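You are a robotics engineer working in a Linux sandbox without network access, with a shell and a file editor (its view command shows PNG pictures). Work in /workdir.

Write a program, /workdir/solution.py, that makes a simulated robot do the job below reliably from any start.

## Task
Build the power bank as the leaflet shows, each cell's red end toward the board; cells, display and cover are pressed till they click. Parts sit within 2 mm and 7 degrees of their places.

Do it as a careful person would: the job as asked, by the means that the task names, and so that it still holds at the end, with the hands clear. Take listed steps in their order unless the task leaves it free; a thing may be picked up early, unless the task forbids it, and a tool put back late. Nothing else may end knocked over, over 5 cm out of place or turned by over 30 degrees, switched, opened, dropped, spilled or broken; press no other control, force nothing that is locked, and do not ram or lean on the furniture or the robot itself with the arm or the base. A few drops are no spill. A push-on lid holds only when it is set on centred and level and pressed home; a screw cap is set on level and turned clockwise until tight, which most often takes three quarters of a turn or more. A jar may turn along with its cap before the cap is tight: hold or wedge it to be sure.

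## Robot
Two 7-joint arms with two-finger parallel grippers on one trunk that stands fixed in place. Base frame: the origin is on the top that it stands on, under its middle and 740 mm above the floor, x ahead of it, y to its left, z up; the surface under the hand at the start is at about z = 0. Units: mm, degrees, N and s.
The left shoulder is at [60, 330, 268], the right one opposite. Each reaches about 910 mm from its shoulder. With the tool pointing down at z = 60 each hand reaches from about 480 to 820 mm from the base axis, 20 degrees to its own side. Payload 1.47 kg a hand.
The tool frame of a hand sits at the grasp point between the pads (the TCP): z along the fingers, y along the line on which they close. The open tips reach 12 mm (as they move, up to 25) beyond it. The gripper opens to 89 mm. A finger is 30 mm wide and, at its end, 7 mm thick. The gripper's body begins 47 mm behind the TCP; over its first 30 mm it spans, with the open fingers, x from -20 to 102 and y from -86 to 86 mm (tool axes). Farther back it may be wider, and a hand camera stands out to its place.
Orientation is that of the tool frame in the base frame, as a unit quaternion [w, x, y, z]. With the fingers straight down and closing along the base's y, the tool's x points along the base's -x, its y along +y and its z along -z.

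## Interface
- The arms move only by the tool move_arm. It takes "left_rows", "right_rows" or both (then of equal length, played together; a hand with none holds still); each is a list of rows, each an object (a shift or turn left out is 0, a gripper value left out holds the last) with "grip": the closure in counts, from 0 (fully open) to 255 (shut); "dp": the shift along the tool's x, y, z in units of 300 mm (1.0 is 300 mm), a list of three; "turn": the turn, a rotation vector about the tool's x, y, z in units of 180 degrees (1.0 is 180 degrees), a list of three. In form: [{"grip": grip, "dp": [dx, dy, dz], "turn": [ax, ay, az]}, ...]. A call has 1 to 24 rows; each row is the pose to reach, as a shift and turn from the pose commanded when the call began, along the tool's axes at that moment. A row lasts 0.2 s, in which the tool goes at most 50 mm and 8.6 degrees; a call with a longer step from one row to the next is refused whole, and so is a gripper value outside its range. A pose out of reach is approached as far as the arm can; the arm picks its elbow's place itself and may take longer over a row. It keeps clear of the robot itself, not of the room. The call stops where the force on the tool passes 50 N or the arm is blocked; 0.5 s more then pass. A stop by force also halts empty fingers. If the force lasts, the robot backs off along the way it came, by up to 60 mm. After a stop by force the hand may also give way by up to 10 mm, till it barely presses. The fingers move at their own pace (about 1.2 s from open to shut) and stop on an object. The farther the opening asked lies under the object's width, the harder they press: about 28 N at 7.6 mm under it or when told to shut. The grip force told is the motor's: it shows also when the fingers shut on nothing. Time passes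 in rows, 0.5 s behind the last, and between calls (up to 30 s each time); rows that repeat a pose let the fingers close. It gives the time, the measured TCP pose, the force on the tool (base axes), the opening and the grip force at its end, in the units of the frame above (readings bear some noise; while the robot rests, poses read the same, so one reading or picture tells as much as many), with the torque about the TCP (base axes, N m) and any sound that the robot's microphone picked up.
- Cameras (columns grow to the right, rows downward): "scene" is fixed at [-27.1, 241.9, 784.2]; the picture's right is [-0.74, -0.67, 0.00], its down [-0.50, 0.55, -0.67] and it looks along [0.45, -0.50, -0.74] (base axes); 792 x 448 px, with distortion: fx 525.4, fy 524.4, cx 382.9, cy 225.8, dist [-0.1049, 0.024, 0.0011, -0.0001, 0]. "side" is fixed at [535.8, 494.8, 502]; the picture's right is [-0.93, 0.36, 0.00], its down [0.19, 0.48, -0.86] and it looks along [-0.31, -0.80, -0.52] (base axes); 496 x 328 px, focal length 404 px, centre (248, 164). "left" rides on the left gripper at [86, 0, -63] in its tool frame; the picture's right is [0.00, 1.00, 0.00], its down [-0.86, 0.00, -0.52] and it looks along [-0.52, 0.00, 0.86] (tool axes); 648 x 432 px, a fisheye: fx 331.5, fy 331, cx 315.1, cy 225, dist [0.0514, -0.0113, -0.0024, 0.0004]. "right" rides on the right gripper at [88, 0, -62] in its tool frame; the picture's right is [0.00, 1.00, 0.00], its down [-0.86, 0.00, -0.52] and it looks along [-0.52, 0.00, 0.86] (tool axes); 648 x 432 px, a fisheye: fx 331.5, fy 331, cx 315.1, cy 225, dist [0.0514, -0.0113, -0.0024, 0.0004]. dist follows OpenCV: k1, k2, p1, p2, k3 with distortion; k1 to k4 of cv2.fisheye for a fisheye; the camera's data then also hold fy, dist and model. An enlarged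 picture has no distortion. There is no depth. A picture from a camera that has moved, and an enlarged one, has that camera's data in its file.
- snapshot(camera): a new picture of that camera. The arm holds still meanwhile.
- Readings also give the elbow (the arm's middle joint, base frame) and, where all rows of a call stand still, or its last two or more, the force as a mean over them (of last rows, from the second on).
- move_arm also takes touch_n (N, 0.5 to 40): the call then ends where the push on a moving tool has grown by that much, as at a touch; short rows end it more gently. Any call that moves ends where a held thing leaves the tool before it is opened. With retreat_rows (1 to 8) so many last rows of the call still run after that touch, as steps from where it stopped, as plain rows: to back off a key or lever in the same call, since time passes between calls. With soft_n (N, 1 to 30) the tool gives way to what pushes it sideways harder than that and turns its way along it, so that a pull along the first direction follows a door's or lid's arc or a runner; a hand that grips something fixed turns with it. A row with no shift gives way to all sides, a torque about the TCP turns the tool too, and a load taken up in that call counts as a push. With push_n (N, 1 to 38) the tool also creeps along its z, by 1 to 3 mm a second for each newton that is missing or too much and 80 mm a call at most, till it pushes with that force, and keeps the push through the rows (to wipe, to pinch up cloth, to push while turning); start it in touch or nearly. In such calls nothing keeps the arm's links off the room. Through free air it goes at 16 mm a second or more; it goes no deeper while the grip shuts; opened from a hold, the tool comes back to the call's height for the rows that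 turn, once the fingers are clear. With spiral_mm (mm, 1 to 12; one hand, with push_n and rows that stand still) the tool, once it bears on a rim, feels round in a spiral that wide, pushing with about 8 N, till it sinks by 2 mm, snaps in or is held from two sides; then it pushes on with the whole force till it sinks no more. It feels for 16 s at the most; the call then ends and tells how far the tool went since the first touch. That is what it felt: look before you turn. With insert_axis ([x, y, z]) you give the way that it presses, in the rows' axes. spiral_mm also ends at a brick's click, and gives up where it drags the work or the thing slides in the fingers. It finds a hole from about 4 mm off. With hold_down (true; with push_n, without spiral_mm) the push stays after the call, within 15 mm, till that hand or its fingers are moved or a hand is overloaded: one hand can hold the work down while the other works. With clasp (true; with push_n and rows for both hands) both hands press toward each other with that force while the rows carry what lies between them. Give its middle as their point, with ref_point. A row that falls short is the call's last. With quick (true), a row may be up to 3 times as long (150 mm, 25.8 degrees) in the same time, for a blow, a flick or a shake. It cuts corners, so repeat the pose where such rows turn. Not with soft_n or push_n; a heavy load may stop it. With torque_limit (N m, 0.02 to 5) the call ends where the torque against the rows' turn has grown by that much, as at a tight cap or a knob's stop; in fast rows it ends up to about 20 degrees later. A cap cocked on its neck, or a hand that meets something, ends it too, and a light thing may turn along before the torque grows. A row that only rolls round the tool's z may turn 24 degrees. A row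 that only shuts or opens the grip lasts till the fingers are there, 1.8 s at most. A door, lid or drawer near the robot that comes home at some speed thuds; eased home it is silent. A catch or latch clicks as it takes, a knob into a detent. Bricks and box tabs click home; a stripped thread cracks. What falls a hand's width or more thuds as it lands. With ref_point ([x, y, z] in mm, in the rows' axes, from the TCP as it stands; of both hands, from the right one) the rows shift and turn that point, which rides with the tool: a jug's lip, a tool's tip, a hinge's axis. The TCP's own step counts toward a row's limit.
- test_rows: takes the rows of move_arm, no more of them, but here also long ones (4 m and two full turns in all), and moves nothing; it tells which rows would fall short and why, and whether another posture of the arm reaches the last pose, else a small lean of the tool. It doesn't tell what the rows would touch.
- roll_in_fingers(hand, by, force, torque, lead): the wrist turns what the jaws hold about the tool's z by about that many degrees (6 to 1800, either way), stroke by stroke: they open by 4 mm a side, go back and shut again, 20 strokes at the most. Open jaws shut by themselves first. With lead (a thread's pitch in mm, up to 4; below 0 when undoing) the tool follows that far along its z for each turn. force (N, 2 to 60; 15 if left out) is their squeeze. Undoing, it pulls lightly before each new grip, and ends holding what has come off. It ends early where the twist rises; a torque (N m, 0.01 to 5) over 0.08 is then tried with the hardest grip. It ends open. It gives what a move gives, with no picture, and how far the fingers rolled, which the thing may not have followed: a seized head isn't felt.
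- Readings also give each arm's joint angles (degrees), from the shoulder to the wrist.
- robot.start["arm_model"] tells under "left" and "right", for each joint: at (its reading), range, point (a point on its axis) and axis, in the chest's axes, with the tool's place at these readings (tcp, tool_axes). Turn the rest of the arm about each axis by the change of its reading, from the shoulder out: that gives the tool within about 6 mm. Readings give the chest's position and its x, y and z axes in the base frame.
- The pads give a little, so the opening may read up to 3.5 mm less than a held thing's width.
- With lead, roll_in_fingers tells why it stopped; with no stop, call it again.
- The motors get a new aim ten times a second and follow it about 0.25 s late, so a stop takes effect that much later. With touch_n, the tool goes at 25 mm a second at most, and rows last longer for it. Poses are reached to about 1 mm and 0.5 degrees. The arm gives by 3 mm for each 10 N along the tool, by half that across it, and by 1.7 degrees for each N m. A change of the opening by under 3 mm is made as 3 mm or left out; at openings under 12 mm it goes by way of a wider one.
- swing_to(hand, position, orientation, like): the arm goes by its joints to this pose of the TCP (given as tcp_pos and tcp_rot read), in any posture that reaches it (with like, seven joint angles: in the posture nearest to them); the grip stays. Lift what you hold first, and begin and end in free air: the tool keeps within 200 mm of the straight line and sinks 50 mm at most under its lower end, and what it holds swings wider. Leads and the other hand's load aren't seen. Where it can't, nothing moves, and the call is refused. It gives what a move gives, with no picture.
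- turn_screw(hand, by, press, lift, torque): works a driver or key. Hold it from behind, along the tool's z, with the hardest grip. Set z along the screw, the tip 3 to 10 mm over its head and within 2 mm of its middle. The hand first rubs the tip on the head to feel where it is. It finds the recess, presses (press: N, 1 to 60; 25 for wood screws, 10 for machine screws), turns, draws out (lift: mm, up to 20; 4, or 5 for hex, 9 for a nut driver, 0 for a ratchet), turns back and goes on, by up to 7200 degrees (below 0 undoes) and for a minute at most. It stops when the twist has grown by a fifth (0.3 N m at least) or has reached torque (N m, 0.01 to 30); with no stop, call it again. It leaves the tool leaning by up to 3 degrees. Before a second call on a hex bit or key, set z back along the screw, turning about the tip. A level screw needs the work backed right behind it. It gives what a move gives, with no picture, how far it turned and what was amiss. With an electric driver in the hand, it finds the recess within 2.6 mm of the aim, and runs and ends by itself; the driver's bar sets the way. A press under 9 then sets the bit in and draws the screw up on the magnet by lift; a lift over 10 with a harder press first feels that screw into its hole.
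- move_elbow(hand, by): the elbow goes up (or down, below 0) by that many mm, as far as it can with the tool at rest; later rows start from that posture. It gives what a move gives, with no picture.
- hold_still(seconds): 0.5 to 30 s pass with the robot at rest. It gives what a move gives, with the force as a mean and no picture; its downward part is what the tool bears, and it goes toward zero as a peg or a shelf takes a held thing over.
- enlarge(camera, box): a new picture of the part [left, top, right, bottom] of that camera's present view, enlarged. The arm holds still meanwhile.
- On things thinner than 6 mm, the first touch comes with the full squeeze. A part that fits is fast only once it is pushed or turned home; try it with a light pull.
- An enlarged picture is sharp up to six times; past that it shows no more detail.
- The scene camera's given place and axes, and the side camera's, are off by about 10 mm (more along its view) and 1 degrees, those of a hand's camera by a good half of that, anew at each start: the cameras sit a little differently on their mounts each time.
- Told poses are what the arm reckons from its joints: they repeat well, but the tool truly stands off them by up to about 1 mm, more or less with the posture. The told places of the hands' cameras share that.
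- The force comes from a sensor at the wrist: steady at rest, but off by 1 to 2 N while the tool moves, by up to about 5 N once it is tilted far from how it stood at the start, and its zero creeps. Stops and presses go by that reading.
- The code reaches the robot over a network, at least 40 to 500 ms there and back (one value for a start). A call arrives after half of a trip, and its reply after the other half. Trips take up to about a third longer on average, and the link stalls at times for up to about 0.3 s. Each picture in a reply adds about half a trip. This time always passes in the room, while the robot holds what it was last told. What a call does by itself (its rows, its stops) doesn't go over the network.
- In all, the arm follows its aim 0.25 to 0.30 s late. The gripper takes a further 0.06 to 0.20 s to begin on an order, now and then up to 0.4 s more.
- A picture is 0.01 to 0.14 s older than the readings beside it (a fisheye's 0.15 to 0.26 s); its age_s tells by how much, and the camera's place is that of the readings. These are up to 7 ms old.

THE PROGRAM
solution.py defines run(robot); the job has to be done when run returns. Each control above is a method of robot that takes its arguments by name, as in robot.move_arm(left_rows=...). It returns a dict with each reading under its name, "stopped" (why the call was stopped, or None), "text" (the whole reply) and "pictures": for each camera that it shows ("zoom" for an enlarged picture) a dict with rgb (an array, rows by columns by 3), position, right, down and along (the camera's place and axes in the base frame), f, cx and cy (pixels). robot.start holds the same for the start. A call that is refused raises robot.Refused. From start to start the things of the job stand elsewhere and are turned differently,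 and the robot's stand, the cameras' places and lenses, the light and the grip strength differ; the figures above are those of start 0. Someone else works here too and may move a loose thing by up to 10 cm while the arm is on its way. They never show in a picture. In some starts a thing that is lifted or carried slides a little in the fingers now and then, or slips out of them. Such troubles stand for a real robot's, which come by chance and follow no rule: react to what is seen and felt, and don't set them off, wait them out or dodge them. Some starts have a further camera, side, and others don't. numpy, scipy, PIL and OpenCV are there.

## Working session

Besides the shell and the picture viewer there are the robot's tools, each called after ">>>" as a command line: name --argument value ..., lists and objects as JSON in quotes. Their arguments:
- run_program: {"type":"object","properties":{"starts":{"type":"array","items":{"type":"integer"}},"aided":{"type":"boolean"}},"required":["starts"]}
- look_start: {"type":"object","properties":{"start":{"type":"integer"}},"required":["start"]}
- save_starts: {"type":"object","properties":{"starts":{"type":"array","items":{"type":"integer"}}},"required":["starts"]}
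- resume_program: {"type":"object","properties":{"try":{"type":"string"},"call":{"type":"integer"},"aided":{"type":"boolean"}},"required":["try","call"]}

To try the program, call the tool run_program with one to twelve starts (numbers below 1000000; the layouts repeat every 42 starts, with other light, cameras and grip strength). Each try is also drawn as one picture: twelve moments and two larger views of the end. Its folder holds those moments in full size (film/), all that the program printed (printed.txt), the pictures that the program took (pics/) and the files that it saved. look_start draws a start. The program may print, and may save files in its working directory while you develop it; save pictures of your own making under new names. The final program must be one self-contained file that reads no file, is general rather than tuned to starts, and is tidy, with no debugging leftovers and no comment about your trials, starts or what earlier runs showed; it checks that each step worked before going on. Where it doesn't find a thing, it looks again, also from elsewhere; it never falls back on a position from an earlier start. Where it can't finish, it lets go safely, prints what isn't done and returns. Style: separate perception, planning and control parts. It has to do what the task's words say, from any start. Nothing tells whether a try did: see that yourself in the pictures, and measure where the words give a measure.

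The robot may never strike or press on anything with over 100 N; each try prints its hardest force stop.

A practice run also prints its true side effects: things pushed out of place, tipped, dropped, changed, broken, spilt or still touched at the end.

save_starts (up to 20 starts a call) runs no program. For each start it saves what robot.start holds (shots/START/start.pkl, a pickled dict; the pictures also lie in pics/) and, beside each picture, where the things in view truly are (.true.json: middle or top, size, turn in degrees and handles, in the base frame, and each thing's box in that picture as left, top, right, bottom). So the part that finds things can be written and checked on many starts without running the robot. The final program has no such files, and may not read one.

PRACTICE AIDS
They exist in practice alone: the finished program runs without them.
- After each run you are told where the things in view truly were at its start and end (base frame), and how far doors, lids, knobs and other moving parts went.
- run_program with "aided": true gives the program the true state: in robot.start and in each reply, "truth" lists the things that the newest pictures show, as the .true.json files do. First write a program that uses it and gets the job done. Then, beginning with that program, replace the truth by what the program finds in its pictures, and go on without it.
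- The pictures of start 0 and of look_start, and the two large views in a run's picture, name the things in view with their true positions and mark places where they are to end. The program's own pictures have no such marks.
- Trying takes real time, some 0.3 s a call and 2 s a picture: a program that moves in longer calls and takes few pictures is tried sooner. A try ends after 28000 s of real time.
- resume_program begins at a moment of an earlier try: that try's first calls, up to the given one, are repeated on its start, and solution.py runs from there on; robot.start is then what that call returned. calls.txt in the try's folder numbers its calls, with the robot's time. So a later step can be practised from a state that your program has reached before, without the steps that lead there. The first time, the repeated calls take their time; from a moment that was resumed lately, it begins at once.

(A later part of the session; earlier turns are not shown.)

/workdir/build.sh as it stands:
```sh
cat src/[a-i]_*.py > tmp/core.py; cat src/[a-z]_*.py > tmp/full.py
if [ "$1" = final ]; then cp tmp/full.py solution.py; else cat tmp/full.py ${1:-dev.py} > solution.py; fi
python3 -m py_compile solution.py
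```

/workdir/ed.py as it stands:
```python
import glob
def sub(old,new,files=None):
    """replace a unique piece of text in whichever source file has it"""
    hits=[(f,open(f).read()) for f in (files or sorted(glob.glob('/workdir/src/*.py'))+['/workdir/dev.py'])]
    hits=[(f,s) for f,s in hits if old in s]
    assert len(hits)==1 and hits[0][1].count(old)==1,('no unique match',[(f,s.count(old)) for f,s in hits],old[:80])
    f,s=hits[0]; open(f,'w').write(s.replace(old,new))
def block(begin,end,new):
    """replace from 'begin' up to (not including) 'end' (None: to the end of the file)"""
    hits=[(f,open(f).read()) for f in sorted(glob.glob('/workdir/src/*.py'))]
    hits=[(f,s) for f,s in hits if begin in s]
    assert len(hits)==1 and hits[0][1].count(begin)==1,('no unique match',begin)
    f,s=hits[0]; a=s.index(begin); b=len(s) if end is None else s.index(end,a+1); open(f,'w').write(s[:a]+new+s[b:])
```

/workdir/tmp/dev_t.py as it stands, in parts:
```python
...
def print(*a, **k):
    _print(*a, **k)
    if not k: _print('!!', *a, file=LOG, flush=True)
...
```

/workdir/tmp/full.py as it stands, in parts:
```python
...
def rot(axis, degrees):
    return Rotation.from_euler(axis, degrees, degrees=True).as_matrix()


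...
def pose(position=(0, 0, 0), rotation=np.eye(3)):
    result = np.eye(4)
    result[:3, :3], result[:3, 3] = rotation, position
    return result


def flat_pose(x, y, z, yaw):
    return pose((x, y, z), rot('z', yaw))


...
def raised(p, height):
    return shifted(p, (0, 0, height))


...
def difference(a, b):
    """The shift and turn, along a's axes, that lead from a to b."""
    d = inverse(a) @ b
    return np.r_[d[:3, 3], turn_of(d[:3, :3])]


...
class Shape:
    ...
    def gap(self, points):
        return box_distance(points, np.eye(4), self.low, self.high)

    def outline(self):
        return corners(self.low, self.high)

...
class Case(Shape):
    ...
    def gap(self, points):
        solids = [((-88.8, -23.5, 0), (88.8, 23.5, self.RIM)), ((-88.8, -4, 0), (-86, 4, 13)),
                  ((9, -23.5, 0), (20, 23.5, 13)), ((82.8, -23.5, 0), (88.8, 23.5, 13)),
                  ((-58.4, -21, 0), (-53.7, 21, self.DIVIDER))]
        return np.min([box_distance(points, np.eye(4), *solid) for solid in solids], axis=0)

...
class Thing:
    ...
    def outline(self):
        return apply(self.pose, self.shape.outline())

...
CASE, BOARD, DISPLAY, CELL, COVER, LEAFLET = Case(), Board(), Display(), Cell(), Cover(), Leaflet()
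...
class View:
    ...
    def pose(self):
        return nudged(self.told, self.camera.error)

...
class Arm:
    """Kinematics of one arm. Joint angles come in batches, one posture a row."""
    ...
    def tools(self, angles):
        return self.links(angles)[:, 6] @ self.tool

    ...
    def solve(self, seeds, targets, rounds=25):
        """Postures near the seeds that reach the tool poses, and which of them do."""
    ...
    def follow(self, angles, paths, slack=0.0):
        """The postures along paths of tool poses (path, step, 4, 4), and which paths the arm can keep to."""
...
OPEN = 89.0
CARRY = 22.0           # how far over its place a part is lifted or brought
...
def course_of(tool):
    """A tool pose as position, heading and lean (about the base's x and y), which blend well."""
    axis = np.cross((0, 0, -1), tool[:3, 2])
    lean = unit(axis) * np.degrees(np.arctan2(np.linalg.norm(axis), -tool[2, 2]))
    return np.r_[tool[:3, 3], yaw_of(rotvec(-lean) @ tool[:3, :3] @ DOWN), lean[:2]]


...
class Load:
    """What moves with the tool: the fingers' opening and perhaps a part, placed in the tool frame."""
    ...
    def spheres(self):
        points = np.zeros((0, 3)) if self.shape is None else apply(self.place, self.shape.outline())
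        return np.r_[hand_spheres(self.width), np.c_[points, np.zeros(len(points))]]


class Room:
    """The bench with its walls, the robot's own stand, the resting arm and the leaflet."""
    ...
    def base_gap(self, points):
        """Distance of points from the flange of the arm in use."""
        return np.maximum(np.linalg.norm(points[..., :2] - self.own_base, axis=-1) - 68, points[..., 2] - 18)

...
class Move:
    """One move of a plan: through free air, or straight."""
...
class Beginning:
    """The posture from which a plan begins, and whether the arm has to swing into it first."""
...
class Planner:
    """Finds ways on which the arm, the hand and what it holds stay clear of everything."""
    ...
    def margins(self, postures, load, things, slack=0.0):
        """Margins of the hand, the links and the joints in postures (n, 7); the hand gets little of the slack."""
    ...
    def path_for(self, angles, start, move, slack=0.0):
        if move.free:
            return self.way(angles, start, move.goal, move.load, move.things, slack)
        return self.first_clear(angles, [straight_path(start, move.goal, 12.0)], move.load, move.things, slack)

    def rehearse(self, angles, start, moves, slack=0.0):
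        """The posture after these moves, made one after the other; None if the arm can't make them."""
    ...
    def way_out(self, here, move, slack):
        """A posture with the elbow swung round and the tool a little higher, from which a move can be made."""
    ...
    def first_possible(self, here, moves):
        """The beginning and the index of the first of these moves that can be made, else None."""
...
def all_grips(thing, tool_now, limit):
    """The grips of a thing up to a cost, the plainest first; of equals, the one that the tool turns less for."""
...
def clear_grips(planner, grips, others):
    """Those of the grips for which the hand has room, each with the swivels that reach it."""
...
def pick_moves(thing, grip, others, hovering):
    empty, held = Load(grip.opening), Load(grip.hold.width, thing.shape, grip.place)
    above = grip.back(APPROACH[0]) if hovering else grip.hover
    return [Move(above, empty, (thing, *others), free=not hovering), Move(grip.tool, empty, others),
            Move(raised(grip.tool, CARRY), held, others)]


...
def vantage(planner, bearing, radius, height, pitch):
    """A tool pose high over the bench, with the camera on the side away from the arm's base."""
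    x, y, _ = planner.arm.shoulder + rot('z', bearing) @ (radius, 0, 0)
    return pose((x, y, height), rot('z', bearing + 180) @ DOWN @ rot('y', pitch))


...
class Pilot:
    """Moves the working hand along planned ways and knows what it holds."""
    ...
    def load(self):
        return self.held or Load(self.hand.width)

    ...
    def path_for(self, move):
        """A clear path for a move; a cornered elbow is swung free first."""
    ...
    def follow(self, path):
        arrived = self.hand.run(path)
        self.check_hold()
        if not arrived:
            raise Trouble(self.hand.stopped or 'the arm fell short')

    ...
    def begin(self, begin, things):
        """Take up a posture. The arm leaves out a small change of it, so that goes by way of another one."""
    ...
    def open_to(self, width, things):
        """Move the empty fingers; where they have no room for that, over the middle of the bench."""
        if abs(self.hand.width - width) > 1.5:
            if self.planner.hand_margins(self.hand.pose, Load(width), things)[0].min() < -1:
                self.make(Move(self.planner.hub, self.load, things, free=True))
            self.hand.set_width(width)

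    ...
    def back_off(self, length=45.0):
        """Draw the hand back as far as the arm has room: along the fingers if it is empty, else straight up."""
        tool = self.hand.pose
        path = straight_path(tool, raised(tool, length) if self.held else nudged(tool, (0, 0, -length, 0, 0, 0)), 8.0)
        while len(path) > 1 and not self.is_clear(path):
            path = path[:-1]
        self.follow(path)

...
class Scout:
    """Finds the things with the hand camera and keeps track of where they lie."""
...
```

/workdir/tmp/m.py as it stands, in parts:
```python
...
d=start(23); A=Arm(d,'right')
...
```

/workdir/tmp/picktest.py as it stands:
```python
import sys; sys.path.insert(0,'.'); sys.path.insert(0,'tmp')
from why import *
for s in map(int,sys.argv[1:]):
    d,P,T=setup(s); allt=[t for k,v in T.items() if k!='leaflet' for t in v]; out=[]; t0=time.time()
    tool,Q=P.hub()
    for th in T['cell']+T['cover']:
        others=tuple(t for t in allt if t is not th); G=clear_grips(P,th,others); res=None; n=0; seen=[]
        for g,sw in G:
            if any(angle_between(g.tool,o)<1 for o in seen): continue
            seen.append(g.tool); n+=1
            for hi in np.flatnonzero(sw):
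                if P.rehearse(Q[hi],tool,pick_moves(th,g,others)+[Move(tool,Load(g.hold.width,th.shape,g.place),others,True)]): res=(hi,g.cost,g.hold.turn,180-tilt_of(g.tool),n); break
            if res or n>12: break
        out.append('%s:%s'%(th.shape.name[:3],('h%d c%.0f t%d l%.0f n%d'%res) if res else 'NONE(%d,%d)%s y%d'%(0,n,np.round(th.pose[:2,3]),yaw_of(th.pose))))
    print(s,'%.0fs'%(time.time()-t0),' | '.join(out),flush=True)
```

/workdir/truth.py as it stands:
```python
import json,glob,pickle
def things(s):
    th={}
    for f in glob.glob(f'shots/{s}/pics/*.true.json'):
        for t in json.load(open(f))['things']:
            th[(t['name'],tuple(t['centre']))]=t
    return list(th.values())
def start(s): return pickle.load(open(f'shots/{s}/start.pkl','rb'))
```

View /workdir/runs/057_start71/film.png

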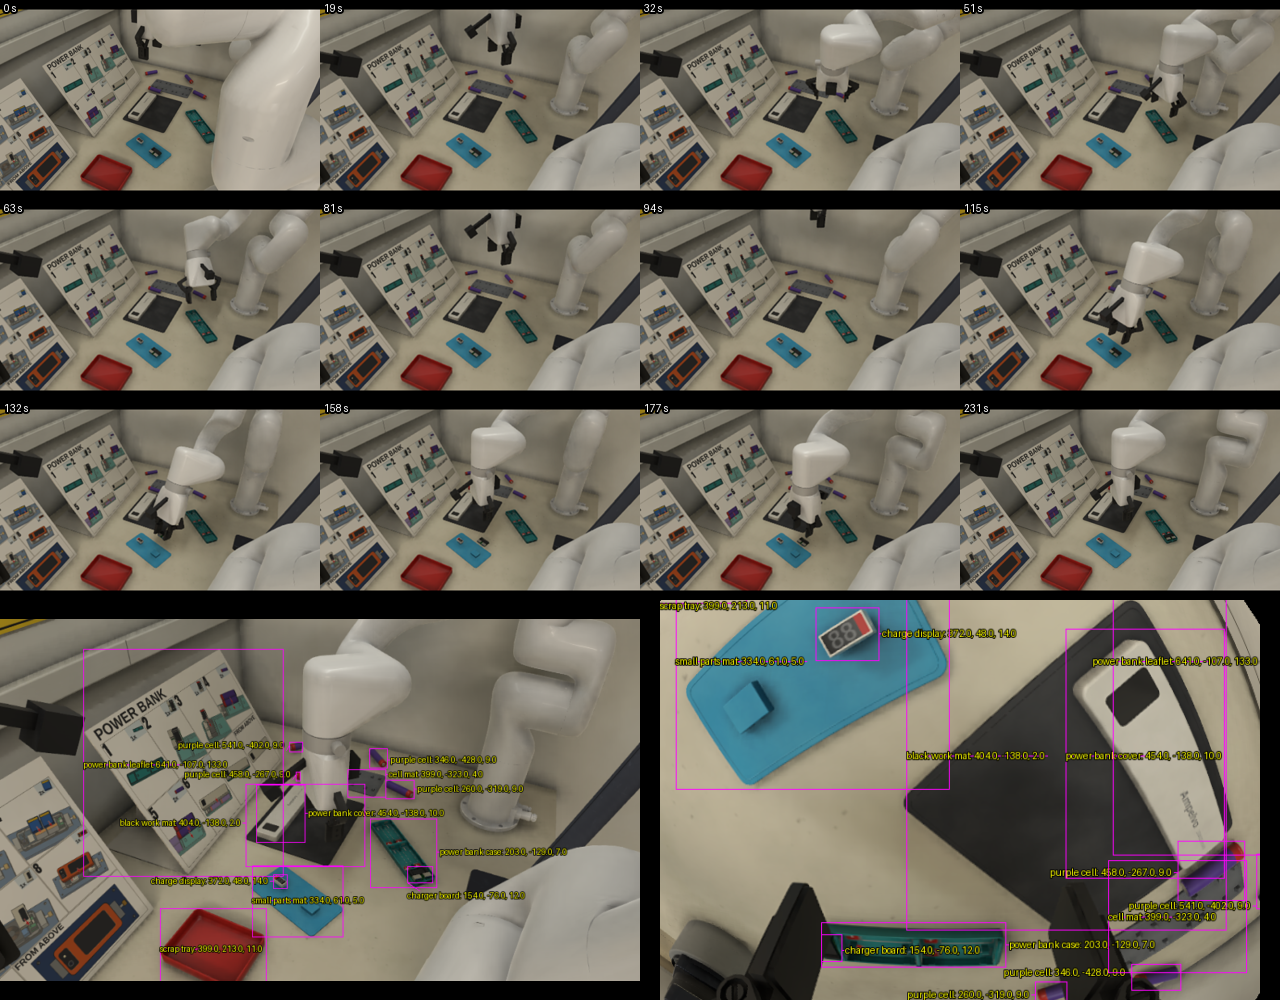

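```bash
cd /workdir && cat src/f_arm.py src/g_plan.py; sed -n 1,122p src/a_head.py
```

```text
# ======================================================================== planning

class Arm:
    """Kinematics of one arm. Joint angles come in batches, one posture a row."""

    def __init__(self, start, side):
        model = start['arm_model'][side]
        chest = pose(start['chest position'], np.array(start['chest axes']).T)
        points, axes = apply(chest, model['point']), unit(model['axis']) @ chest[:3, :3].T
        tool = chest @ pose(model['tcp'], Rotation.from_matrix(np.array(model['tool_axes']).T).as_matrix())
        self.limits = np.array(model['range'], float)
        self._set_chain(points, axes, tool)
        links = self.links(-np.array([model['at']], float))[0]
        self._set_chain(np.array([apply(link, p) for link, p in zip(links, points)]),
                        np.array([link[:3, :3] @ a for link, a in zip(links, axes)]), links[6] @ tool)
        self.shoulder = self.points[0]
        self.signs = np.sign(self.axes[:, 1] + self.axes[:, 2])

    def _set_chain(self, points, axes, tool):
        self.points, self.axes, self.tool = points, axes, tool
        self._twists = np.zeros((7, 4, 4))
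        for twist, p, (x, y, z) in zip(self._twists, points, axes):
            twist[:3, :3] = (0, -z, y), (z, 0, -x), (-y, x, 0)
            twist[:3, 3] = -twist[:3, :3] @ p
        self._squares = self._twists @ self._twists

    def links(self, angles):
        """How each link has moved from where it is when all joints read zero."""
        a = np.radians(angles)[..., None, None]
        result = np.eye(4) + np.sin(a) * self._twists + (1 - np.cos(a)) * self._squares
        for joint in range(1, 7):
            result[:, joint] = result[:, joint - 1] @ result[:, joint]
        return result

    def tools(self, angles):
        return self.links(angles)[:, 6] @ self.tool

    def step(self, angles, targets, damping=1e-4):
        """One least joint step toward the tool poses, as the arm takes it; and the gaps before it."""
        links = self.links(angles)
        tools = links[:, 6] @ self.tool
        axes = np.einsum('njab,jb->nja', links[..., :3, :3], self.axes)
        points = np.einsum('njab,jb->nja', links[..., :3, :3], self.points) + links[..., :3, 3]
        slopes = np.concatenate([np.cross(axes, tools[:, None, :3, 3] - points) / 300, axes], axis=2)
        turns = Rotation.from_matrix(targets[:, :3, :3] @ tools[:, :3, :3].transpose(0, 2, 1)).as_rotvec()
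        gaps = np.c_[(targets[:, :3, 3] - tools[:, :3, 3]) / 300, turns]
        normal = slopes.transpose(0, 2, 1) @ slopes + damping * np.eye(6)
        change = np.degrees(slopes @ np.linalg.solve(normal, gaps[..., None]))[..., 0]
        change *= 30 / np.maximum(np.abs(change).max(axis=1, keepdims=True), 30)
        return angles + change, 300 * np.linalg.norm(gaps, axis=1)

    def solve(self, seeds, targets, rounds=25):
        """Postures near the seeds that reach the tool poses, and which of them do."""
        angles = np.array(seeds, float)
        targets = np.broadcast_to(targets, (len(angles), 4, 4))
        for _ in range(rounds):
            angles, gaps = self.step(angles, targets, 2e-3)
            angles[:, ::2] = wrap(angles[:, ::2])
        return angles, gaps < 0.5

    def room_to_limits(self, angles):
        return np.minimum(angles - self.limits[:, 0], self.limits[:, 1] - angles).min(axis=-1)

    def follow(self, angles, paths, slack=0.0):
        """The postures along paths of tool poses (path, step, 4, 4), and which paths the arm can keep to."""
        postures, kept = np.empty((*paths.shape[:2], 7)), np.ones(len(paths), bool)
        angles = np.broadcast_to(angles, (len(paths), 7))
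        for index in range(paths.shape[1]):
            after, gaps = self.step(self.step(angles, paths[:, index])[0], paths[:, index])
            kept &= (gaps < 7 + slack) & (np.abs(after - angles).max(axis=1) < 22 + slack)
            postures[:, index] = angles = after
        return postures, kept


def spheres_along(a, b, radius, count):
    return np.c_[np.linspace(a, b, count), np.full(count, radius)]


# Spheres round the links, by link, from the shoulder with all joints at zero.
LINK_SPHERES = {0: spheres_along((0, 0, -250), (0, 0, 0), 54, 7),
                1: np.r_[spheres_along((0, 65, 0), (0, 65, 130), 52, 4), [(0, 0, 170, 50)]],
                2: spheres_along((10, 0, 220), (52, 0, 293), 52, 2),
                3: np.r_[spheres_along((52, -70, 293), (0, -65, 370), 52, 2), [(-25, -20, 430, 52)]],
                4: [(-25, 0, 500, 46), (-25, -35, 570, 44), (-25, -35, 635, 42)],
                5: [(-25, 0, 635, 42), (-63, 0, 645, 46), (-101, 0, 635, 46), (-101, 0, 690, 42)]}
DOWN = np.diag([-1.0, 1.0, -1.0])
OPEN = 89.0
CARRY = 22.0           # how far over its place a part is lifted or brought
APPROACH = (37, 22)    # how far before a grip the hand lines up with it, and begins to feel its way


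def tip_reach(width):
    """How far the finger tips reach beyond the TCP; they swing on an arc."""
    return np.sqrt(55 ** 2 - (width / 2 - 9) ** 2) - 30.05


def hand_spheres(width):
    """Points on the fingers and spheres round the rest of the hand, in the tool frame."""
    half, tip = width / 2, tip_reach(width)
    one_side = [(x, half + y, tip + z, 0) for x in np.linspace(-15, 15, 5) for y, z in ((0, 0), (7, 0))]
    one_side += [(x, half + y, tip - z, 0) for z, thickness in ((5.5, 10), (11, 13), (17, 13), (23, 13))
                 for x in (-15, 15) for y in (0, thickness)]
    one_side += [(x, half + 13, tip - z, 0) for x, z in ((0, 11), (-15, 30), (0, 30), (15, 30))]
    one_side += [(0, half + 17, tip - 48, 17), (0, 39 + 0.37 * width, -36 - 0.33 * width, 18),
                 (0, 24, -72, 33), (0, 10, -115, 39), (95, 11, -66, 15)]
    middle = [(0, 0, -172, 55), (-40, 0, -94, 26), (-40, 0, -112, 26), (94, 0, -83, 24), (62, 0, -105, 20)]
    return np.r_[one_side, np.multiply(one_side, (1, -1, 1, 1)), middle]


def course_of(tool):
    """A tool pose as position, heading and lean (about the base's x and y), which blend well."""
    axis = np.cross((0, 0, -1), tool[:3, 2])
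    lean = unit(axis) * np.degrees(np.arctan2(np.linalg.norm(axis), -tool[2, 2]))
    return np.r_[tool[:3, 3], yaw_of(rotvec(-lean) @ tool[:3, :3] @ DOWN), lean[:2]]


def poses_of(courses):
    courses = np.atleast_2d(courses)
    result = np.tile(np.eye(4), (len(courses), 1, 1))
    result[:, :3, :3] = rotvec(courses[:, [4, 5, 3]] * (1, 1, 0)) @ rotvec(courses[:, [3]] * (0, 0, 1)) @ DOWN
    result[:, :3, 3] = courses[:, :3]
    return result


def path_through(courses, stride=30.0, turn=7.0):
    """Tool poses, one a row, from the first course through the others."""
    steps = [courses[0]]
    for a, b in zip(courses[:-1], courses[1:]):
        count = max(np.linalg.norm((b - a)[:3]) / stride, np.linalg.norm((b - a)[3:]) / turn)
        steps.extend(np.linspace(a, b, int(np.ceil(count - 1e-3)) + 1)[1:])
    return poses_of(np.array(steps))


def courses_through(*tools):
    """The courses of tool poses, each reached from the last by the shorter turn."""
    courses = np.array([course_of(tool) for tool in tools])
    courses[:, 3] = np.unwrap(courses[:, 3], period=360)
    return courses


def straight_path(start, goal, stride=30.0):
    return path_through(courses_through(start, goal), stride)


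@dataclass(eq=False)
class Load:
    """What moves with the tool: the fingers' opening and perhaps a part, placed in the tool frame."""
    width: float
    shape: Shape = None
    place: np.ndarray = None

    def spheres(self):
        points = np.zeros((0, 3)) if self.shape is None else apply(self.place, self.shape.outline())
        return np.r_[hand_spheres(self.width), np.c_[points, np.zeros(len(points))]]


class Room:
    """The bench with its walls, the robot's own stand, the resting arm and the leaflet."""
    SIDE_WALL = -500.0

    def __init__(self, own_base, other_base):
        self.own_base, self.other_base = own_base[:2], other_base[:2]
        self.leaflet = None

    def gap(self, points):
        """Distance of points from all that stands fast, but for the table top and the arm in use."""
        x, y, z = np.moveaxis(points, -1, 0)
        gaps = [y - self.SIDE_WALL - 3,
                np.maximum(np.hypot(x, y) - 62, z - 80),
                box_distance(points, np.eye(4), (-92, -36, 72), (92, 36, 122)),
                segment_distance(points, (0, 0, 110), (-170, 0, 820)) - 28,
                np.linalg.norm(points[..., :2] - self.other_base, axis=-1) - 125,
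                np.maximum(self.other_base[1] - 45 - y, 320 - z)]
        if self.leaflet is None:
            return np.min([*gaps, (415 - x + np.maximum(z, 0) * 0.57) * 0.87, 575 - x], axis=0)
        back_wall = self.leaflet.pose[0, 3] + Leaflet.high[1] - 45 * (z > 240)
        return np.min([*gaps, self.leaflet.gap(points) - 6, back_wall - x], axis=0)

    def base_gap(self, points):
        """Distance of points from the flange of the arm in use."""
        return np.maximum(np.linalg.norm(points[..., :2] - self.own_base, axis=-1) - 68, points[..., 2] - 18)

    def guard_gap(self, points):
        """Distance of points from the room that the arm keeps free round its own foot."""
        return segment_distance(points - np.r_[self.own_base, 0], (16.5, 0, 57), (16.5, 0, 81)) - 71


@dataclass
class Move:
    """One move of a plan: through free air, or straight."""
    goal: np.ndarray
    load: Load
    things: tuple = ()
    free: bool = False


@dataclass
class Beginning:
    """The posture from which a plan begins, and whether the arm has to swing into it first."""
    angles: np.ndarray
    tool: np.ndarray
    swing: bool = False


class Planner:
    """Finds ways on which the arm, the hand and what it holds stay clear of everything."""
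    HUB = np.array([335.0, -50.0, 100.0])
    VIAS = ((330, -150), (360, -280), (270, -120), (420, -400), (450, -220))
    SWIVELS = (15, -20, 50, -55, 85)
    JOINT_MARGINS = (7, 7, 7, 4, 7, 7, 8)

    def __init__(self, arm, room):
        self.arm, self.room = arm, room
        self.owners = np.array([link for link, group in LINK_SPHERES.items() for _ in group])
        spheres = np.concatenate(list(LINK_SPHERES.values()))
        self.centres, self.radii = spheres[:, :3] + arm.shoulder, spheres[:, 3]
        # At the hub the arm can change its posture while the hand stays nearly in place.
        hub = poses_of(np.r_[self.HUB, 180 + self.bearing(self.HUB), 0, 0])
        self.hub = hub[0]
        self.hub_postures = [arm.solve(self.seeds(hub, swivel), hub)[0][0] for swivel in self.SWIVELS]

    def bearing(self, points):
        away = np.asarray(points)[..., :2] - self.arm.shoulder[:2]
        return np.degrees(np.arctan2(away[..., 1], away[..., 0]))

    # ---- clearances; each is a margin that must not fall below zero

    def hand_margins(self, tools, load, things):
        """Margins of the hand's spheres at tool poses (..., 4, 4), and their places."""
        spheres = load.spheres()
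        points = spheres[:, :3] @ np.swapaxes(tools[..., :3, :3], -1, -2) + tools[..., None, :3, 3]
        gaps = np.minimum(self.room.gap(points), self.room.base_gap(points))
        hand = np.arange(len(spheres)) < len(hand_spheres(load.width))
        gaps = np.where(hand, np.minimum(gaps, self.room.guard_gap(points)), gaps)
        low = hand & (points[..., 2] - spheres[:, 3] < 60)
        if low.any():
            near = points[low]
            gaps[low] = np.min([gaps[low], near[:, 2] - 1.2, *(thing.gap(near) - 0.8 for thing in things)], axis=0)
        return gaps - spheres[:, 3] + 8 * ~hand, points

    def margins(self, postures, load, things, slack=0.0):
        """Margins of the hand, the links and the joints in postures (n, 7); the hand gets little of the slack."""
        links = self.arm.links(postures)
        hand, points = self.hand_margins(links[:, 6] @ self.arm.tool, load, things)
        moved = links[:, self.owners]
        centres = np.einsum('nsab,sb->nsa', moved[..., :3, :3], self.centres) + moved[..., :3, 3]
        walls = (self.room.gap(centres) - self.radii - np.where(self.owners <= 3, 22, 8))[:, self.owners > 0]
        inner, outer = self.owners <= 1, self.owners >= 4
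        ends = np.concatenate([points, centres[:, outer]], axis=1)
        sizes = np.r_[load.spheres()[:, 3] + 12, self.radii[outer] + np.where(self.owners[outer] == 4, 28, 12)]
        own = np.min([np.linalg.norm(ends - centre[:, None], axis=-1) - radius for centre, radius
                      in zip(centres[:, inner].swapaxes(0, 1), self.radii[inner])], axis=0) - sizes
        joints = np.minimum(postures - self.arm.limits[:, 0], self.arm.limits[:, 1] - postures) - self.JOINT_MARGINS
        # With the upper arm upright and the elbow bent sideways, the arm's choice can't be foreseen.
        singular = np.hypot(postures[:, [1]], np.abs(postures[:, [2]]) - 90) - 16
        return np.concatenate([hand + slack / 4, *(part + slack for part in (walls, own, joints, singular))], axis=1)

    def first_clear(self, angles, paths, load, things=(), slack=0.0):
        """The first of the paths that is clear and the posture at its end, or None.

        A margin that is short already at the start must not grow shorter."""
        length = max(map(len, paths))
        padded = np.array([path[np.minimum(np.arange(length), len(path) - 1)] for path in paths])
        postures, kept = self.arm.follow(angles, padded, slack)
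        kept &= self.arm.room_to_limits(postures).min(axis=1) > 0
        for path, along in zip(itertools.compress(paths, kept), postures[kept]):
            margins = self.margins(along[:len(path)], load, things, slack)
            if np.all(margins >= np.minimum(margins[0], 0) - 0.5):
                return path, along[-1]
        return None

    # ---- ways through free air

    def lifted(self, tool, load, height):
        spheres = load.spheres()
        lowest = np.min(apply(tool, spheres[:, :3])[:, 2] - spheres[:, 3])
        return course_of(raised(tool, max(0.0, height - lowest)))

    def way(self, angles, start, goal, load, things, slack=0.0):
        """A clear path to the goal: up, across (straight or by the middle of the bench), down."""
        height = max([32.0, *(thing.top + 9 for thing in things)])
        begin, end = course_of(start), course_of(goal)
        a, b = self.lifted(start, load, height), self.lifted(goal, load, height)
        # Where the arm has no room to rise straight up, it rises away from its foot or toward the hub.
        asides = (0, 0), 45 * unit(a[:2] - self.arm.shoulder[:2]), 45 * unit(self.HUB[:2] - a[:2])
        rise = self.first_clear(angles, [path_through([begin, a + np.r_[aside, 0, 0, 0, 0]]) for aside in asides],
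                                load, things, slack)
        if rise is None:
            return None
        a[:2] = rise[0][-1, :2, 3]
        short = wrap(b[3] - a[3])
        direct, detours = [], [[] for _ in self.VIAS]
        for turn in (short, short - np.copysign(360, short)):
            b[3] = end[3] = a[3] + turn
            direct.append([begin, a, b.copy(), end.copy()])
            for paths, via in zip(detours, self.VIAS):
                for turned, leaned in itertools.product(((0.5, 0.5), (0, 1), (1, 1), (0, 0)), (0, 1)):
                    middle = [np.r_[via, max(a[2], b[2]), a[3] + share * turn, leaned * near[4:]]
                              for share, near in zip(turned, (a, b))]
                    paths.append([begin, a, *middle, b.copy(), end.copy()])
        for group in (direct, *detours):
            paths = [self.kept_high(path_through(courses), load, height, start, goal) for courses in group]
            found = self.first_clear(angles, paths, load, things, slack)
            if found:
                return found
        return None

    @staticmethod
    def kept_high(path, load, height, start, goal):
        """The path raised wherever a turn of the hand would dip its load, but for over its two ends."""
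        spheres = load.spheres()
        lowest = np.min(path[:, 2, :3] @ spheres[:, :3].T + path[:, 2, 3:] - spheres[:, 3], axis=1)
        away = np.min([np.abs(path - end)[:, :2].max(axis=(1, 2)) for end in (start, goal)], axis=0) > 1e-3
        path[:, 2, 3] += away * np.maximum(height - lowest, 0)
        return path

    def path_for(self, angles, start, move, slack=0.0):
        if move.free:
            return self.way(angles, start, move.goal, move.load, move.things, slack)
        return self.first_clear(angles, [straight_path(start, move.goal, 12.0)], move.load, move.things, slack)

    def rehearse(self, angles, start, moves, slack=0.0):
        """The posture after these moves, made one after the other; None if the arm can't make them."""
        for move in moves:
            found = self.path_for(angles, start, move, slack)
            if found is None:
                return None
            angles, start = found[1], move.goal
        return angles

    # ---- postures

    def seeds(self, tools, swivel):
        """Rough postures for tool poses, with the elbow swung round by so much."""
        bearing = self.bearing(tools[:, :3, 3])
        heading = np.degrees(np.arctan2(-tools[:, 1, 0], -tools[:, 0, 0]))
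        angles = np.tile([0.0, 0, swivel, 130, 0, 50, 0], (len(tools), 1))
        angles[:, 0], angles[:, 6] = bearing - swivel, wrap(180 + bearing - heading)
        return angles * self.arm.signs

    def reachable(self, tools, load):
        """For each tool pose and swivel: whether a clear posture reaches it."""
        result = np.zeros((len(tools), len(self.SWIVELS)), bool)
        for index, swivel in enumerate(self.SWIVELS):
            angles, reached = self.arm.solve(self.seeds(tools, swivel), tools)
            result[:, index] = reached & (self.margins(angles, load, ()).min(axis=1) >= 0)
        return result

    def in_reach(self, tools, load):
        """Those of the tool poses that a clear posture reaches."""
        tools = np.reshape(tools, (-1, 4, 4))
        return tools[self.reachable(tools, load).any(axis=1)] if len(tools) else tools

    def way_out(self, here, move, slack):
        """A posture with the elbow swung round and the tool a little higher, from which a move can be made."""
        tool = raised(here.tool, 30)
        seeds = here.angles + np.outer((30, -30, 55, -55), (-1, 0, 1, 0, 0, 0, 0)) * self.arm.signs
        for angles in itertools.compress(*self.arm.solve(seeds, tool)):
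            margins = self.margins(np.linspace(here.angles, angles, 15), move.load, move.things, slack)
            if (20 < np.abs(angles - here.angles).max() < 90 and np.all(margins >= np.minimum(margins[0], 0) - 0.5)
                    and self.path_for(angles, tool, move)):
                return Beginning(angles, tool, True)
        return None

    def beginnings(self, here, swivels):
        """Where a plan may begin: as the arm stands, or at the hub in one of the given swivels."""
        return [here, *(Beginning(angles, self.hub, True) for angles in itertools.compress(self.hub_postures, swivels))]

    def first_possible(self, here, moves):
        """The beginning and the index of the first of these moves that can be made, else None."""
        swivels = [self.reachable(move.goal[None], move.load)[0] for move in moves]
        for stay in (True, False):
            for index, move in enumerate(moves):
                for begin in self.beginnings(here, swivels[index]) if swivels[index].any() else ():
                    if begin.swing != stay and self.path_for(begin.angles, begin.tool, move):
                        return begin, index
        return None
"""Build the power bank: board, display, four cells and cover go into the case.

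The parts of this file, in order:
  geometry     rigid transforms
  parts        shapes of the things, each in its own frame
  perception   finding things by colour, fitting their edges, calibrating a hand camera
  planning     arm kinematics, clearances, choice of grips and postures
  control      moves of one hand, with the checks that go with them
  task         the leaflet's steps, each one checked

Lengths are in mm, angles in degrees. A pose is a 4 x 4 matrix. A part's frame lies in the
middle of its underside (a cell's: in its middle); in the finished power bank all frames are
parallel, with x pointing away from the board's end.
"""
import itertools
from contextlib import contextmanager
from dataclasses import dataclass, replace

import cv2
import numpy as np
from scipy import ndimage
from scipy.optimize import least_squares
from scipy.spatial.transform import Rotation


# ======================================================================== geometry

def rot(axis, degrees):
    return Rotation.from_euler(axis, degrees, degrees=True).as_matrix()


def rotvec(vector):
    return Rotation.from_rotvec(vector, degrees=True).as_matrix()


def turn_of(matrix):
    return Rotation.from_matrix(matrix).as_rotvec(degrees=True)


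def pose(position=(0, 0, 0), rotation=np.eye(3)):
    result = np.eye(4)
    result[:3, :3], result[:3, 3] = rotation, position
    return result


def flat_pose(x, y, z, yaw):
    return pose((x, y, z), rot('z', yaw))


def inverse(p):
    return pose(-p[:3, :3].T @ p[:3, 3], p[:3, :3].T)


def apply(p, points):
    return np.asarray(points, float) @ p[:3, :3].T + p[:3, 3]


def shifted(p, shift):
    return pose(p[:3, 3] + shift, p[:3, :3])


def raised(p, height):
    return shifted(p, (0, 0, height))


def nudged(p, step):
    """The pose moved by a shift and a turn, both along its own axes."""
    return p @ pose(step[:3], rotvec(step[3:6]))


def difference(a, b):
    """The shift and turn, along a's axes, that lead from a to b."""
    d = inverse(a) @ b
    return np.r_[d[:3, 3], turn_of(d[:3, :3])]


def distance(a, b):
    return float(np.linalg.norm(a[:3, 3] - b[:3, 3]))


def angle_between(a, b):
    return float(np.linalg.norm(difference(a, b)[3:]))


def near(a, b, limit):
    """Whether two poses differ by less than so many mm and so many degrees."""
    return distance(a, b) < limit and angle_between(a, b) < limit


def yaw_of(p):
    return float(np.degrees(np.arctan2(p[1, 0], p[0, 0])))


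def tilt_of(p):
    return float(np.degrees(np.arccos(np.clip(p[2, 2], -1, 1))))


def wrap(degrees):
    return (degrees + 180) % 360 - 180


def unit(v):
    v = np.asarray(v, float)
    return v / np.maximum(np.linalg.norm(v, axis=-1, keepdims=True), 1e-12)


def corners(low, high):
    return np.array(list(itertools.product(*zip(low, high))), float)


def box_distance(points, frame, low, high):
    """Signed distance of points from a box given in a frame."""
    local = apply(inverse(frame), points)
    out = np.maximum(np.asarray(low) - local, local - np.asarray(high))
    return np.linalg.norm(np.maximum(out, 0), axis=-1) + np.minimum(out.max(axis=-1), 0)


def segment_distance(points, a, b):
    a, b = np.asarray(a, float), np.asarray(b, float)
    share = np.clip((points - a) @ (b - a) / max((b - a) @ (b - a), 1e-9), 0, 1)
    return np.linalg.norm(points - a - share[..., None] * (b - a), axis=-1)
```

```bash
cd /workdir && tail -8 runs/057_start71/calls.txt | cut -c1-150; grep -E "leaflet" runs/057_start71/log.txt | tail -1; cat > solution.py <<'EOF'
import pickle
def run(robot):
    s = {k: v for k, v in robot.start.items() if k != 'pictures'}
    pickle.dump(s, open('state.pkl', 'wb'))
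    print(s['right_tcp_pos'], s['right_tcp_rot'], s['right_joint angles'], s['right_width'])
EOF
```

```text
87 186.1 s move_arm
88 187.7 s move_arm
89 190.9 s move_arm
90 192.6 s move_arm
91 194.2 s move_arm
92 196.5 s move_arm
93 229.5 s move_arm
94 231.1 s move_arm
< sweep 1.5s leaflet 0.75 (643.8 -105.8 0.0 | 0.0 0.0 -86.4)
```

>>> resume_program --try "057_start71" --call 92 --aided true

```text
start 71: the program ran to its end; ended at 197 s after 0 calls; force stops 0; side effects: none; picture: runs/058_start71/film.png
truly, at the start (base frame, mm): power bank case middle [203.0, -129.0, 7.0], turned -45.0 degrees; charger board middle [302.0, 72.0, 14.0], turned -109.0 degrees; purple cell middle [458.0, -267.0, 9.0], turned 174.0 degrees; purple cell middle [260.0, -319.0, 9.0], turned -18.0 degrees; purple cell middle [346.0, -428.0, 9.0], turned -46.0 degrees; purple cell middle [541.0, -402.0, 9.0], turned -134.0 degrees; charge display middle [372.0, 48.0, 14.0], turned -109.0 degrees; power bank cover middle [454.0, -138.0, 10.0], turned -90.0 degrees; cell mat middle [399.0, -323.0, 4.0], turned -90.0 degrees; black work mat middle [404.0, -138.0, 2.0], turned -90.0 degrees; small parts mat middle [334.0, 61.0, 5.0], turned -109.0 degrees; power bank leaflet middle [641.0, -107.0, 133.0], turned -87.0 degrees; scrap tray middle [399.0, 213.0, 11.0], turned -90.0 degrees
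truly, at the end (base frame, mm): power bank case middle [203.0, -129.0, 7.0], turned -45.0 degrees; charger board middle [154.0, -76.0, 12.0], turned -46.0 degrees; purple cell middle [458.0, -267.0, 9.0], turned 174.0 degrees; purple cell middle [260.0, -319.0, 9.0], turned -18.0 degrees; purple cell middle [346.0, -428.0, 9.0], turned -46.0 degrees; purple cell middle [541.0, -402.0, 9.0], turned -134.0 degrees; charge display middle [372.0, 48.0, 14.0], turned -109.0 degrees; power bank cover middle [454.0, -138.0, 10.0], turned -90.0 degrees; small parts mat middle [334.0, 61.0, 5.0], turned -109.0 degrees; black work mat middle [404.0, -138.0, 2.0], turned -90.0 degrees; cell mat middle [399.0, -323.0, 4.0], turned -90.0 degrees; phone cover middle [369.0, 398.0, 29.0], turned -90.0 degrees; scrap tray middle [399.0, 213.0, 11.0], turned -90.0 degrees; blue battery middle [429.0, 590.0, 14.0], turned -90.0 degrees; green parts mat middle [389.0, 590.0, 5.0], turned -90.0 degrees; orange phone leaflet middle [633.0, 398.0, 133.0], turned -90.0 degrees
[149.3, -74.7, 77.3] [-0.003, 0.924, -0.383, 0.003] [79.1, -23.8, -9.7, 167.9, -7.4, 35.5, 121.3] 88.8
```

```bash
cd /workdir && cat > tmp/corner5.py <<'EOF'
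import sys; sys.path.insert(0,'.'); sys.path.insert(0,'tmp')
from full import *
import pickle,truth
np.set_printoptions(precision=1,suppress=True,linewidth=200)
S=truth.start(0); arm=Arm(S,'right'); P=Planner(arm,Room(arm.shoulder,Arm(S,'left').shoulder)); P.room.leaflet=Thing(LEAFLET,flat_pose(643.8,-105.8,0,-86.4))
ang=np.array([79.1,-23.8,-9.7,167.9,-7.4,35.5,121.3]); tool=pose((149.3,-74.7,77.3),Rotation.from_quat((0.924,-0.383,0.003,-0.003)).as_matrix())
print('fk',difference(tool,arm.tools(ang[None])[0]), arm.limits.T)
things=(Thing(CASE,flat_pose(202.7,-128,0.3,-45.1)),)
L=Load(88.8); here=Beginning(ang,tool)
m=P.margins(ang[None],L,things)[0]; print(len(m),len(L.spheres()),np.where(m<3)[0],m[m<3])
for g in (P.hub,raised(P.hub,50),raised(P.hub,100)):
  for sl in (0,5): print(g[:3,3],sl,P.path_for(ang,tool,Move(g,L,things,True),sl) is not None)
for v in Scout.VANTAGES:
    g=vantage(P,*v); r=P.first_possible(here,[Move(g,L,things,True)]); print(v,r and r[0].swing, P.way_out(here,Move(raised(P.hub,50),L,things,True),5))
EOF
OMP_NUM_THREADS=1 timeout 300 python3 tmp/corner5.py
```

```text
fk [-0.3 -0.2 -0.3  0.   0.   0.1] [[-175. -116. -175.   -3. -175.  -95. -175.]
 [ 175.  118.  175.  181.  175.  178.  175.]]
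182 75 [82] [-1.4]
[335. -50. 100.] 0 True
[335. -50. 100.] 5 True
[335. -50. 150.] 0 False
[335. -50. 150.] 5 False
[335. -50. 200.] 0 False
[335. -50. 200.] 5 False
(45, 340, 300, 0) True None
(25, 340, 320, 45) True None
(0, 340, 300, 0) True None
(50, 380, 320, 35) True None
(0, 340, 320, 40) True None
(70, 330, 280, 0) True None
(-15, 280, 280, 0) True None
```

```bash
cd /workdir && wc -l tmp/corner*.py tmp/plantest.py tmp/picktest.py; cat tmp/corner4.py | head -60; ls shots | wc -l
```

```text
  14 tmp/corner.py
  27 tmp/corner2.py
  13 tmp/corner3.py
  17 tmp/corner4.py
  14 tmp/corner5.py
  24 tmp/plantest.py
  15 tmp/picktest.py
 124 total
import sys; sys.path.insert(0,'.'); sys.path.insert(0,'tmp')
from full import *
import pickle,time
np.set_printoptions(precision=1,suppress=True,linewidth=200)
st=pickle.load(open('shots/17/start.pkl','rb'))
arm,left=Arm(st,'right'),Arm(st,'left')
P=Planner(arm,Room(arm.shoulder,left.shoulder)); P.room.leaflet=Thing(LEAFLET,flat_pose(601,-142,0,-91))
leans=list(itertools.product((0,20,-20,40,-40,55,-55,65,-65),(0,12,-12,25,-25,40,-40)))
L=np.repeat(leans,12,axis=0); tips=np.array(tip_poses(np.eye(4),leans)); shut=Load(0)
for x,y,a in [(640.3,-475,-29),(640,-486,7),(215,-489,3),(151,-486,-7),(583,-395,68),(604,-482,16),(559,-486,8),(658,-470,-44),(586,-481,18),(523,-480,19),(621,-466,-69),(329,-490,0),(632,-477,26),(656,-466,66)]:
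    c=Thing(CELL,flat_pose(x,y,9.2,a)); line=''
    for off in (-22,0,22):
        tools=pose(apply(c.pose,(off,0,11.2)))@tips
        ok=P.hand_margins(tools,shut,(c,))[0].min(axis=1)>=0
        r=P.reachable(tools[ok],shut).any(axis=1) if ok.any() else np.zeros(0,bool)
        line+=' | %d/%d %s'%(r.sum(),ok.sum(),sorted({tuple(np.abs(l).tolist()) for l in L[ok][r]})[:3])
    print(x,y,a,line,flush=True)
32
```

```bash
cd /workdir && cat > tmp/mc_escape.py <<'EOF'
import sys; sys.path.insert(0,'.'); sys.path.insert(0,'tmp')
from full import *
import pickle,time
np.set_printoptions(precision=1,suppress=True,linewidth=200)
st=pickle.load(open('shots/17/start.pkl','rb'))
arm,left=Arm(st,'right'),Arm(st,'left')
P=Planner(arm,Room(arm.shoulder,left.shoulder)); P.room.leaflet=Thing(LEAFLET,flat_pose(641,-142,0,-91))
class Fake:
    def __init__(s,angles,tool,width): s.angles,s.pose,s.width,s.stopped=angles,tool,width,None
    def run(s,path,**k):
        p,kept=arm.follow(s.angles,path[None],5); s.angles,s.pose=p[0,-1],path[-1]; return True
    def swing(s,tool,angles): s.angles,s.pose=arm.solve([angles],tool)[0][0],tool
    def set_width(s,w): s.width=w
def states(seed,count):
    rng=np.random.default_rng(seed); out=[]
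    while len(out)<count:
        r,b=rng.uniform(170,330),rng.uniform(-30,85); xy=arm.shoulder[:2]+r*rot('z',b)[:2,0]
        if P.room.gap(np.r_[xy,5])<15: continue
        shape=[BOARD,DISPLAY,CELL,COVER][rng.integers(4)]; th=Thing(shape,flat_pose(*xy,7 if shape is not CELL else 10,rng.uniform(-180,180)))
        if P.room.base_gap(th.outline()).min()<5: continue
        grips=all_grips(th,P.hub,22); rng.shuffle(grips)
        g=next(clear_grips(P,grips[:40],()),None)
        if g is None: continue
        g,sw=g; k=rng.choice(np.flatnonzero(sw)); others=(Thing(CASE,flat_pose(400,-150,0,90)),)
        a=P.rehearse(P.hub_postures[k],P.hub,pick_moves(th,g,others,False))
        if a is not None: out.append((a,raised(g.tool,CARRY),g.hold.width,shape.name,th.pose))
    return out
if __name__=='__main__':
    import os
    seed=int(sys.argv[1]); fn='tmp/esc%d.pkl'%seed
    if not os.path.exists(fn): pickle.dump(states(seed,int(sys.argv[2])),open(fn,'wb'))
    bad=0; t=time.time(); SS=pickle.load(open(fn,'rb'))
    for i,(a,tool,w,name,pl) in enumerate(SS):
        H=Fake(a,tool,w-9); pi=Pilot(H,P); things=(Thing(CASE,flat_pose(400,-150,0,90)),)
        try:
            if H.pose[2,3]<65: pi.back_off(35)
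            pi.open_to(OPEN,things)
            pi.begin(Beginning(P.hub_postures[0],P.hub,True),things); ok=True
        except Trouble as e: ok=False
        if not ok: bad+=1; print(i,name,H.pose[:3,3],course_of(H.pose)[3:],H.angles,H.width,'hub',P.path_for(H.angles,H.pose,Move(P.hub,pi.load,things,True),5) is not None,flush=True)
    print('bad',bad,'of',len(SS),'%.0fs'%(time.time()-t))
EOF
(OMP_NUM_THREADS=1 timeout 560 python3 tmp/mc_escape.py 1 300 > tmp/o1.txt 2>&1 &  OMP_NUM_THREADS=1 timeout 560 python3 tmp/mc_escape.py 2 300 > tmp/o2.txt 2>&1; wait); tail -25 tmp/o1.txt; tail -25 tmp/o2.txt
```

```text
70 cover [ 113.8 -127.6   92.1] [-99.3 -19.7   3.2] [110.4 -26.1 -35.7 160.6 -17.   62.9  10.2] 89.0 hub True
123 cover [232.8 -85.2  93.1] [-23.3  -7.9 -18.4] [107.3 -24.3 -42.9 159.7 -49.5  51.1 -53.2] 89.0 hub True
bad 2 of 300 20s
89 cover [ 156.5 -180.5   78.1] [131.5 -22.5 -19.9] [ 65.3 -30.3  20.2 172.1 -15.   57.4 140.1] 89.0 hub True
bad 1 of 300 17s
```

```bash
cd /workdir && cat > tmp/e72.py <<'EOF'
from ed import *
sub("""            direct.append([begin, a, b.copy(), end.copy()])
""","""            direct += [[begin, a, *level, b.copy(), end.copy()] for level in ([], [np.r_[b[:2], a[2], b[3:]]])]
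""")
EOF
PYTHONPATH=. python3 tmp/e72.py && sh build.sh && OMP_NUM_THREADS=1 python3 tmp/corner5.py | sed -n 3,8p; (OMP_NUM_THREADS=1 timeout 560 python3 tmp/mc_escape.py 3 1500 > tmp/o1.txt 2>&1 &  (for s in 1 2; do OMP_NUM_THREADS=1 timeout 560 python3 tmp/mc_escape.py $s 300; done; OMP_NUM_THREADS=1 timeout 500 python3 tmp/mc_escape.py 4 1200) > tmp/o2.txt 2>&1; wait); tail -25 tmp/o1.txt; tail -25 tmp/o2.txt
```

```text
182 75 [82] [-1.4]
[335. -50. 100.] 0 True
[335. -50. 100.] 5 True
[335. -50. 150.] 0 True
[335. -50. 150.] 5 True
[335. -50. 200.] 0 True
bad 0 of 300 16s
bad 0 of 300 17s
```

```bash
cd /workdir && cp tmp/full.py tmp/full_bg.py && sed 's/from full import/from full_bg import/' tmp/mc_escape.py > tmp/mc_escape_bg.py && (OMP_NUM_THREADS=1 nohup timeout 2400 python3 tmp/mc_escape_bg.py 3 1200 > tmp/o1.txt 2>&1 &) ; python3 - <<'EOF'
import pickle
T=pickle.load(open('runs/057_start92/truth.pkl','rb'))
k=sorted(T)[29]; print(k); 
t=T[k]; print(type(t)); 
for x in (t if isinstance(t,list) else t.values()): print(str(x)[:400])
EOF
```

```text
29
<class 'list'>
{'name': 'power bank case', 'centre': [277.0, -181.0, 8.0], 'size': [178.0, 47.0, 13.0], 'yaw': 62.0, 'tilt': 2, 'foot_top_z': [0.0, 17.0]}
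{'name': 'charger board', 'centre': [244.0, -243.0, 34.0], 'size': [25.0, 36.0, 7.0], 'yaw': 62.0, 'tilt': 1, 'foot_top_z': [30.0, 38.0]}
{'name': 'purple cell', 'centre': [378.0, -416.0, 9.0], 'size': [65.0, 18.0, 18.0], 'yaw': -160.0, 'tilt': 0, 'foot_top_z': [0.0, 18.0]}
{'name': 'purple cell', 'centre': [532.0, -221.0, 9.0], 'size': [65.0, 18.0, 18.0], 'yaw': 93.0, 'tilt': 164, 'foot_top_z': [-2.0, 20.0]}
{'name': 'purple cell', 'centre': [237.0, -341.0, 9.0], 'size': [65.0, 18.0, 18.0], 'yaw': -102.0, 'tilt': 0, 'foot_top_z': [0.0, 18.0]}
{'name': 'purple cell', 'centre': [413.0, -155.0, 12.0], 'size': [65.0, 18.0, 18.0], 'yaw': 60.0, 'tilt': 0, 'foot_top_z': [3.0, 21.0]}
{'name': 'charge display', 'centre': [481.0, 71.0, 14.0], 'size': [12.0, 24.0, 8.0], 'yaw': -87.0, 'tilt': 0, 'foot_top_z': [10.0, 18.0]}
{'name': 'power bank cover', 'centre': [411.0, -43.0, 9.0], 'size': [178.0, 47.0, 13.0], 'yaw': 3.0, 'tilt': 4, 'foot_top_z': [0.0, 19.0]}
{'name': 'cell mat', 'centre': [399.0, -323.0, 4.0], 'size': [90.0, 190.0, 8.0], 'yaw': -90.0, 'tilt': 0, 'foot_top_z': [0.0, 8.0]}
{'name': 'black work mat', 'centre': [404.0, -138.0, 2.0], 'size': [210.0, 180.0, 3.0], 'yaw': -90.0, 'tilt': 0, 'foot_top_z': [0.0, 3.0]}
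{'name': 'small parts mat', 'centre': [441.0, 69.0, 5.0], 'size': [80.0, 150.0, 10.0], 'yaw': -87.0, 'tilt': 0, 'foot_top_z': [0.0, 10.0]}
{'name': 'phone cover', 'centre': [369.0, 398.0, 29.0], 'size': [132.0, 58.0, 10.0], 'yaw': -90.0, 'tilt': 0, 'foot_top_z': [24.0, 34.0]}
{'name': 'power bank leaflet', 'centre': [647.0, -174.0, 133.0], 'size': [420.0, 193.0, 265.0], 'yaw': -92.0, 'tilt': 0, 'foot_top_z': [0.0, 265.0]}
{'name': 'green parts mat', 'centre': [389.0, 590.0, 5.0], 'size': [90.0, 160.0, 10.0], 'yaw': -90.0, 'tilt': 0, 'foot_top_z': [0.0, 10.0]}
{'name': 'orange phone leaflet', 'centre': [633.0, 398.0, 133.0], 'size': [420.0, 193.0, 265.0], 'yaw': -90.0, 'tilt': 0, 'foot_top_z': [0.0, 265.0]}
```

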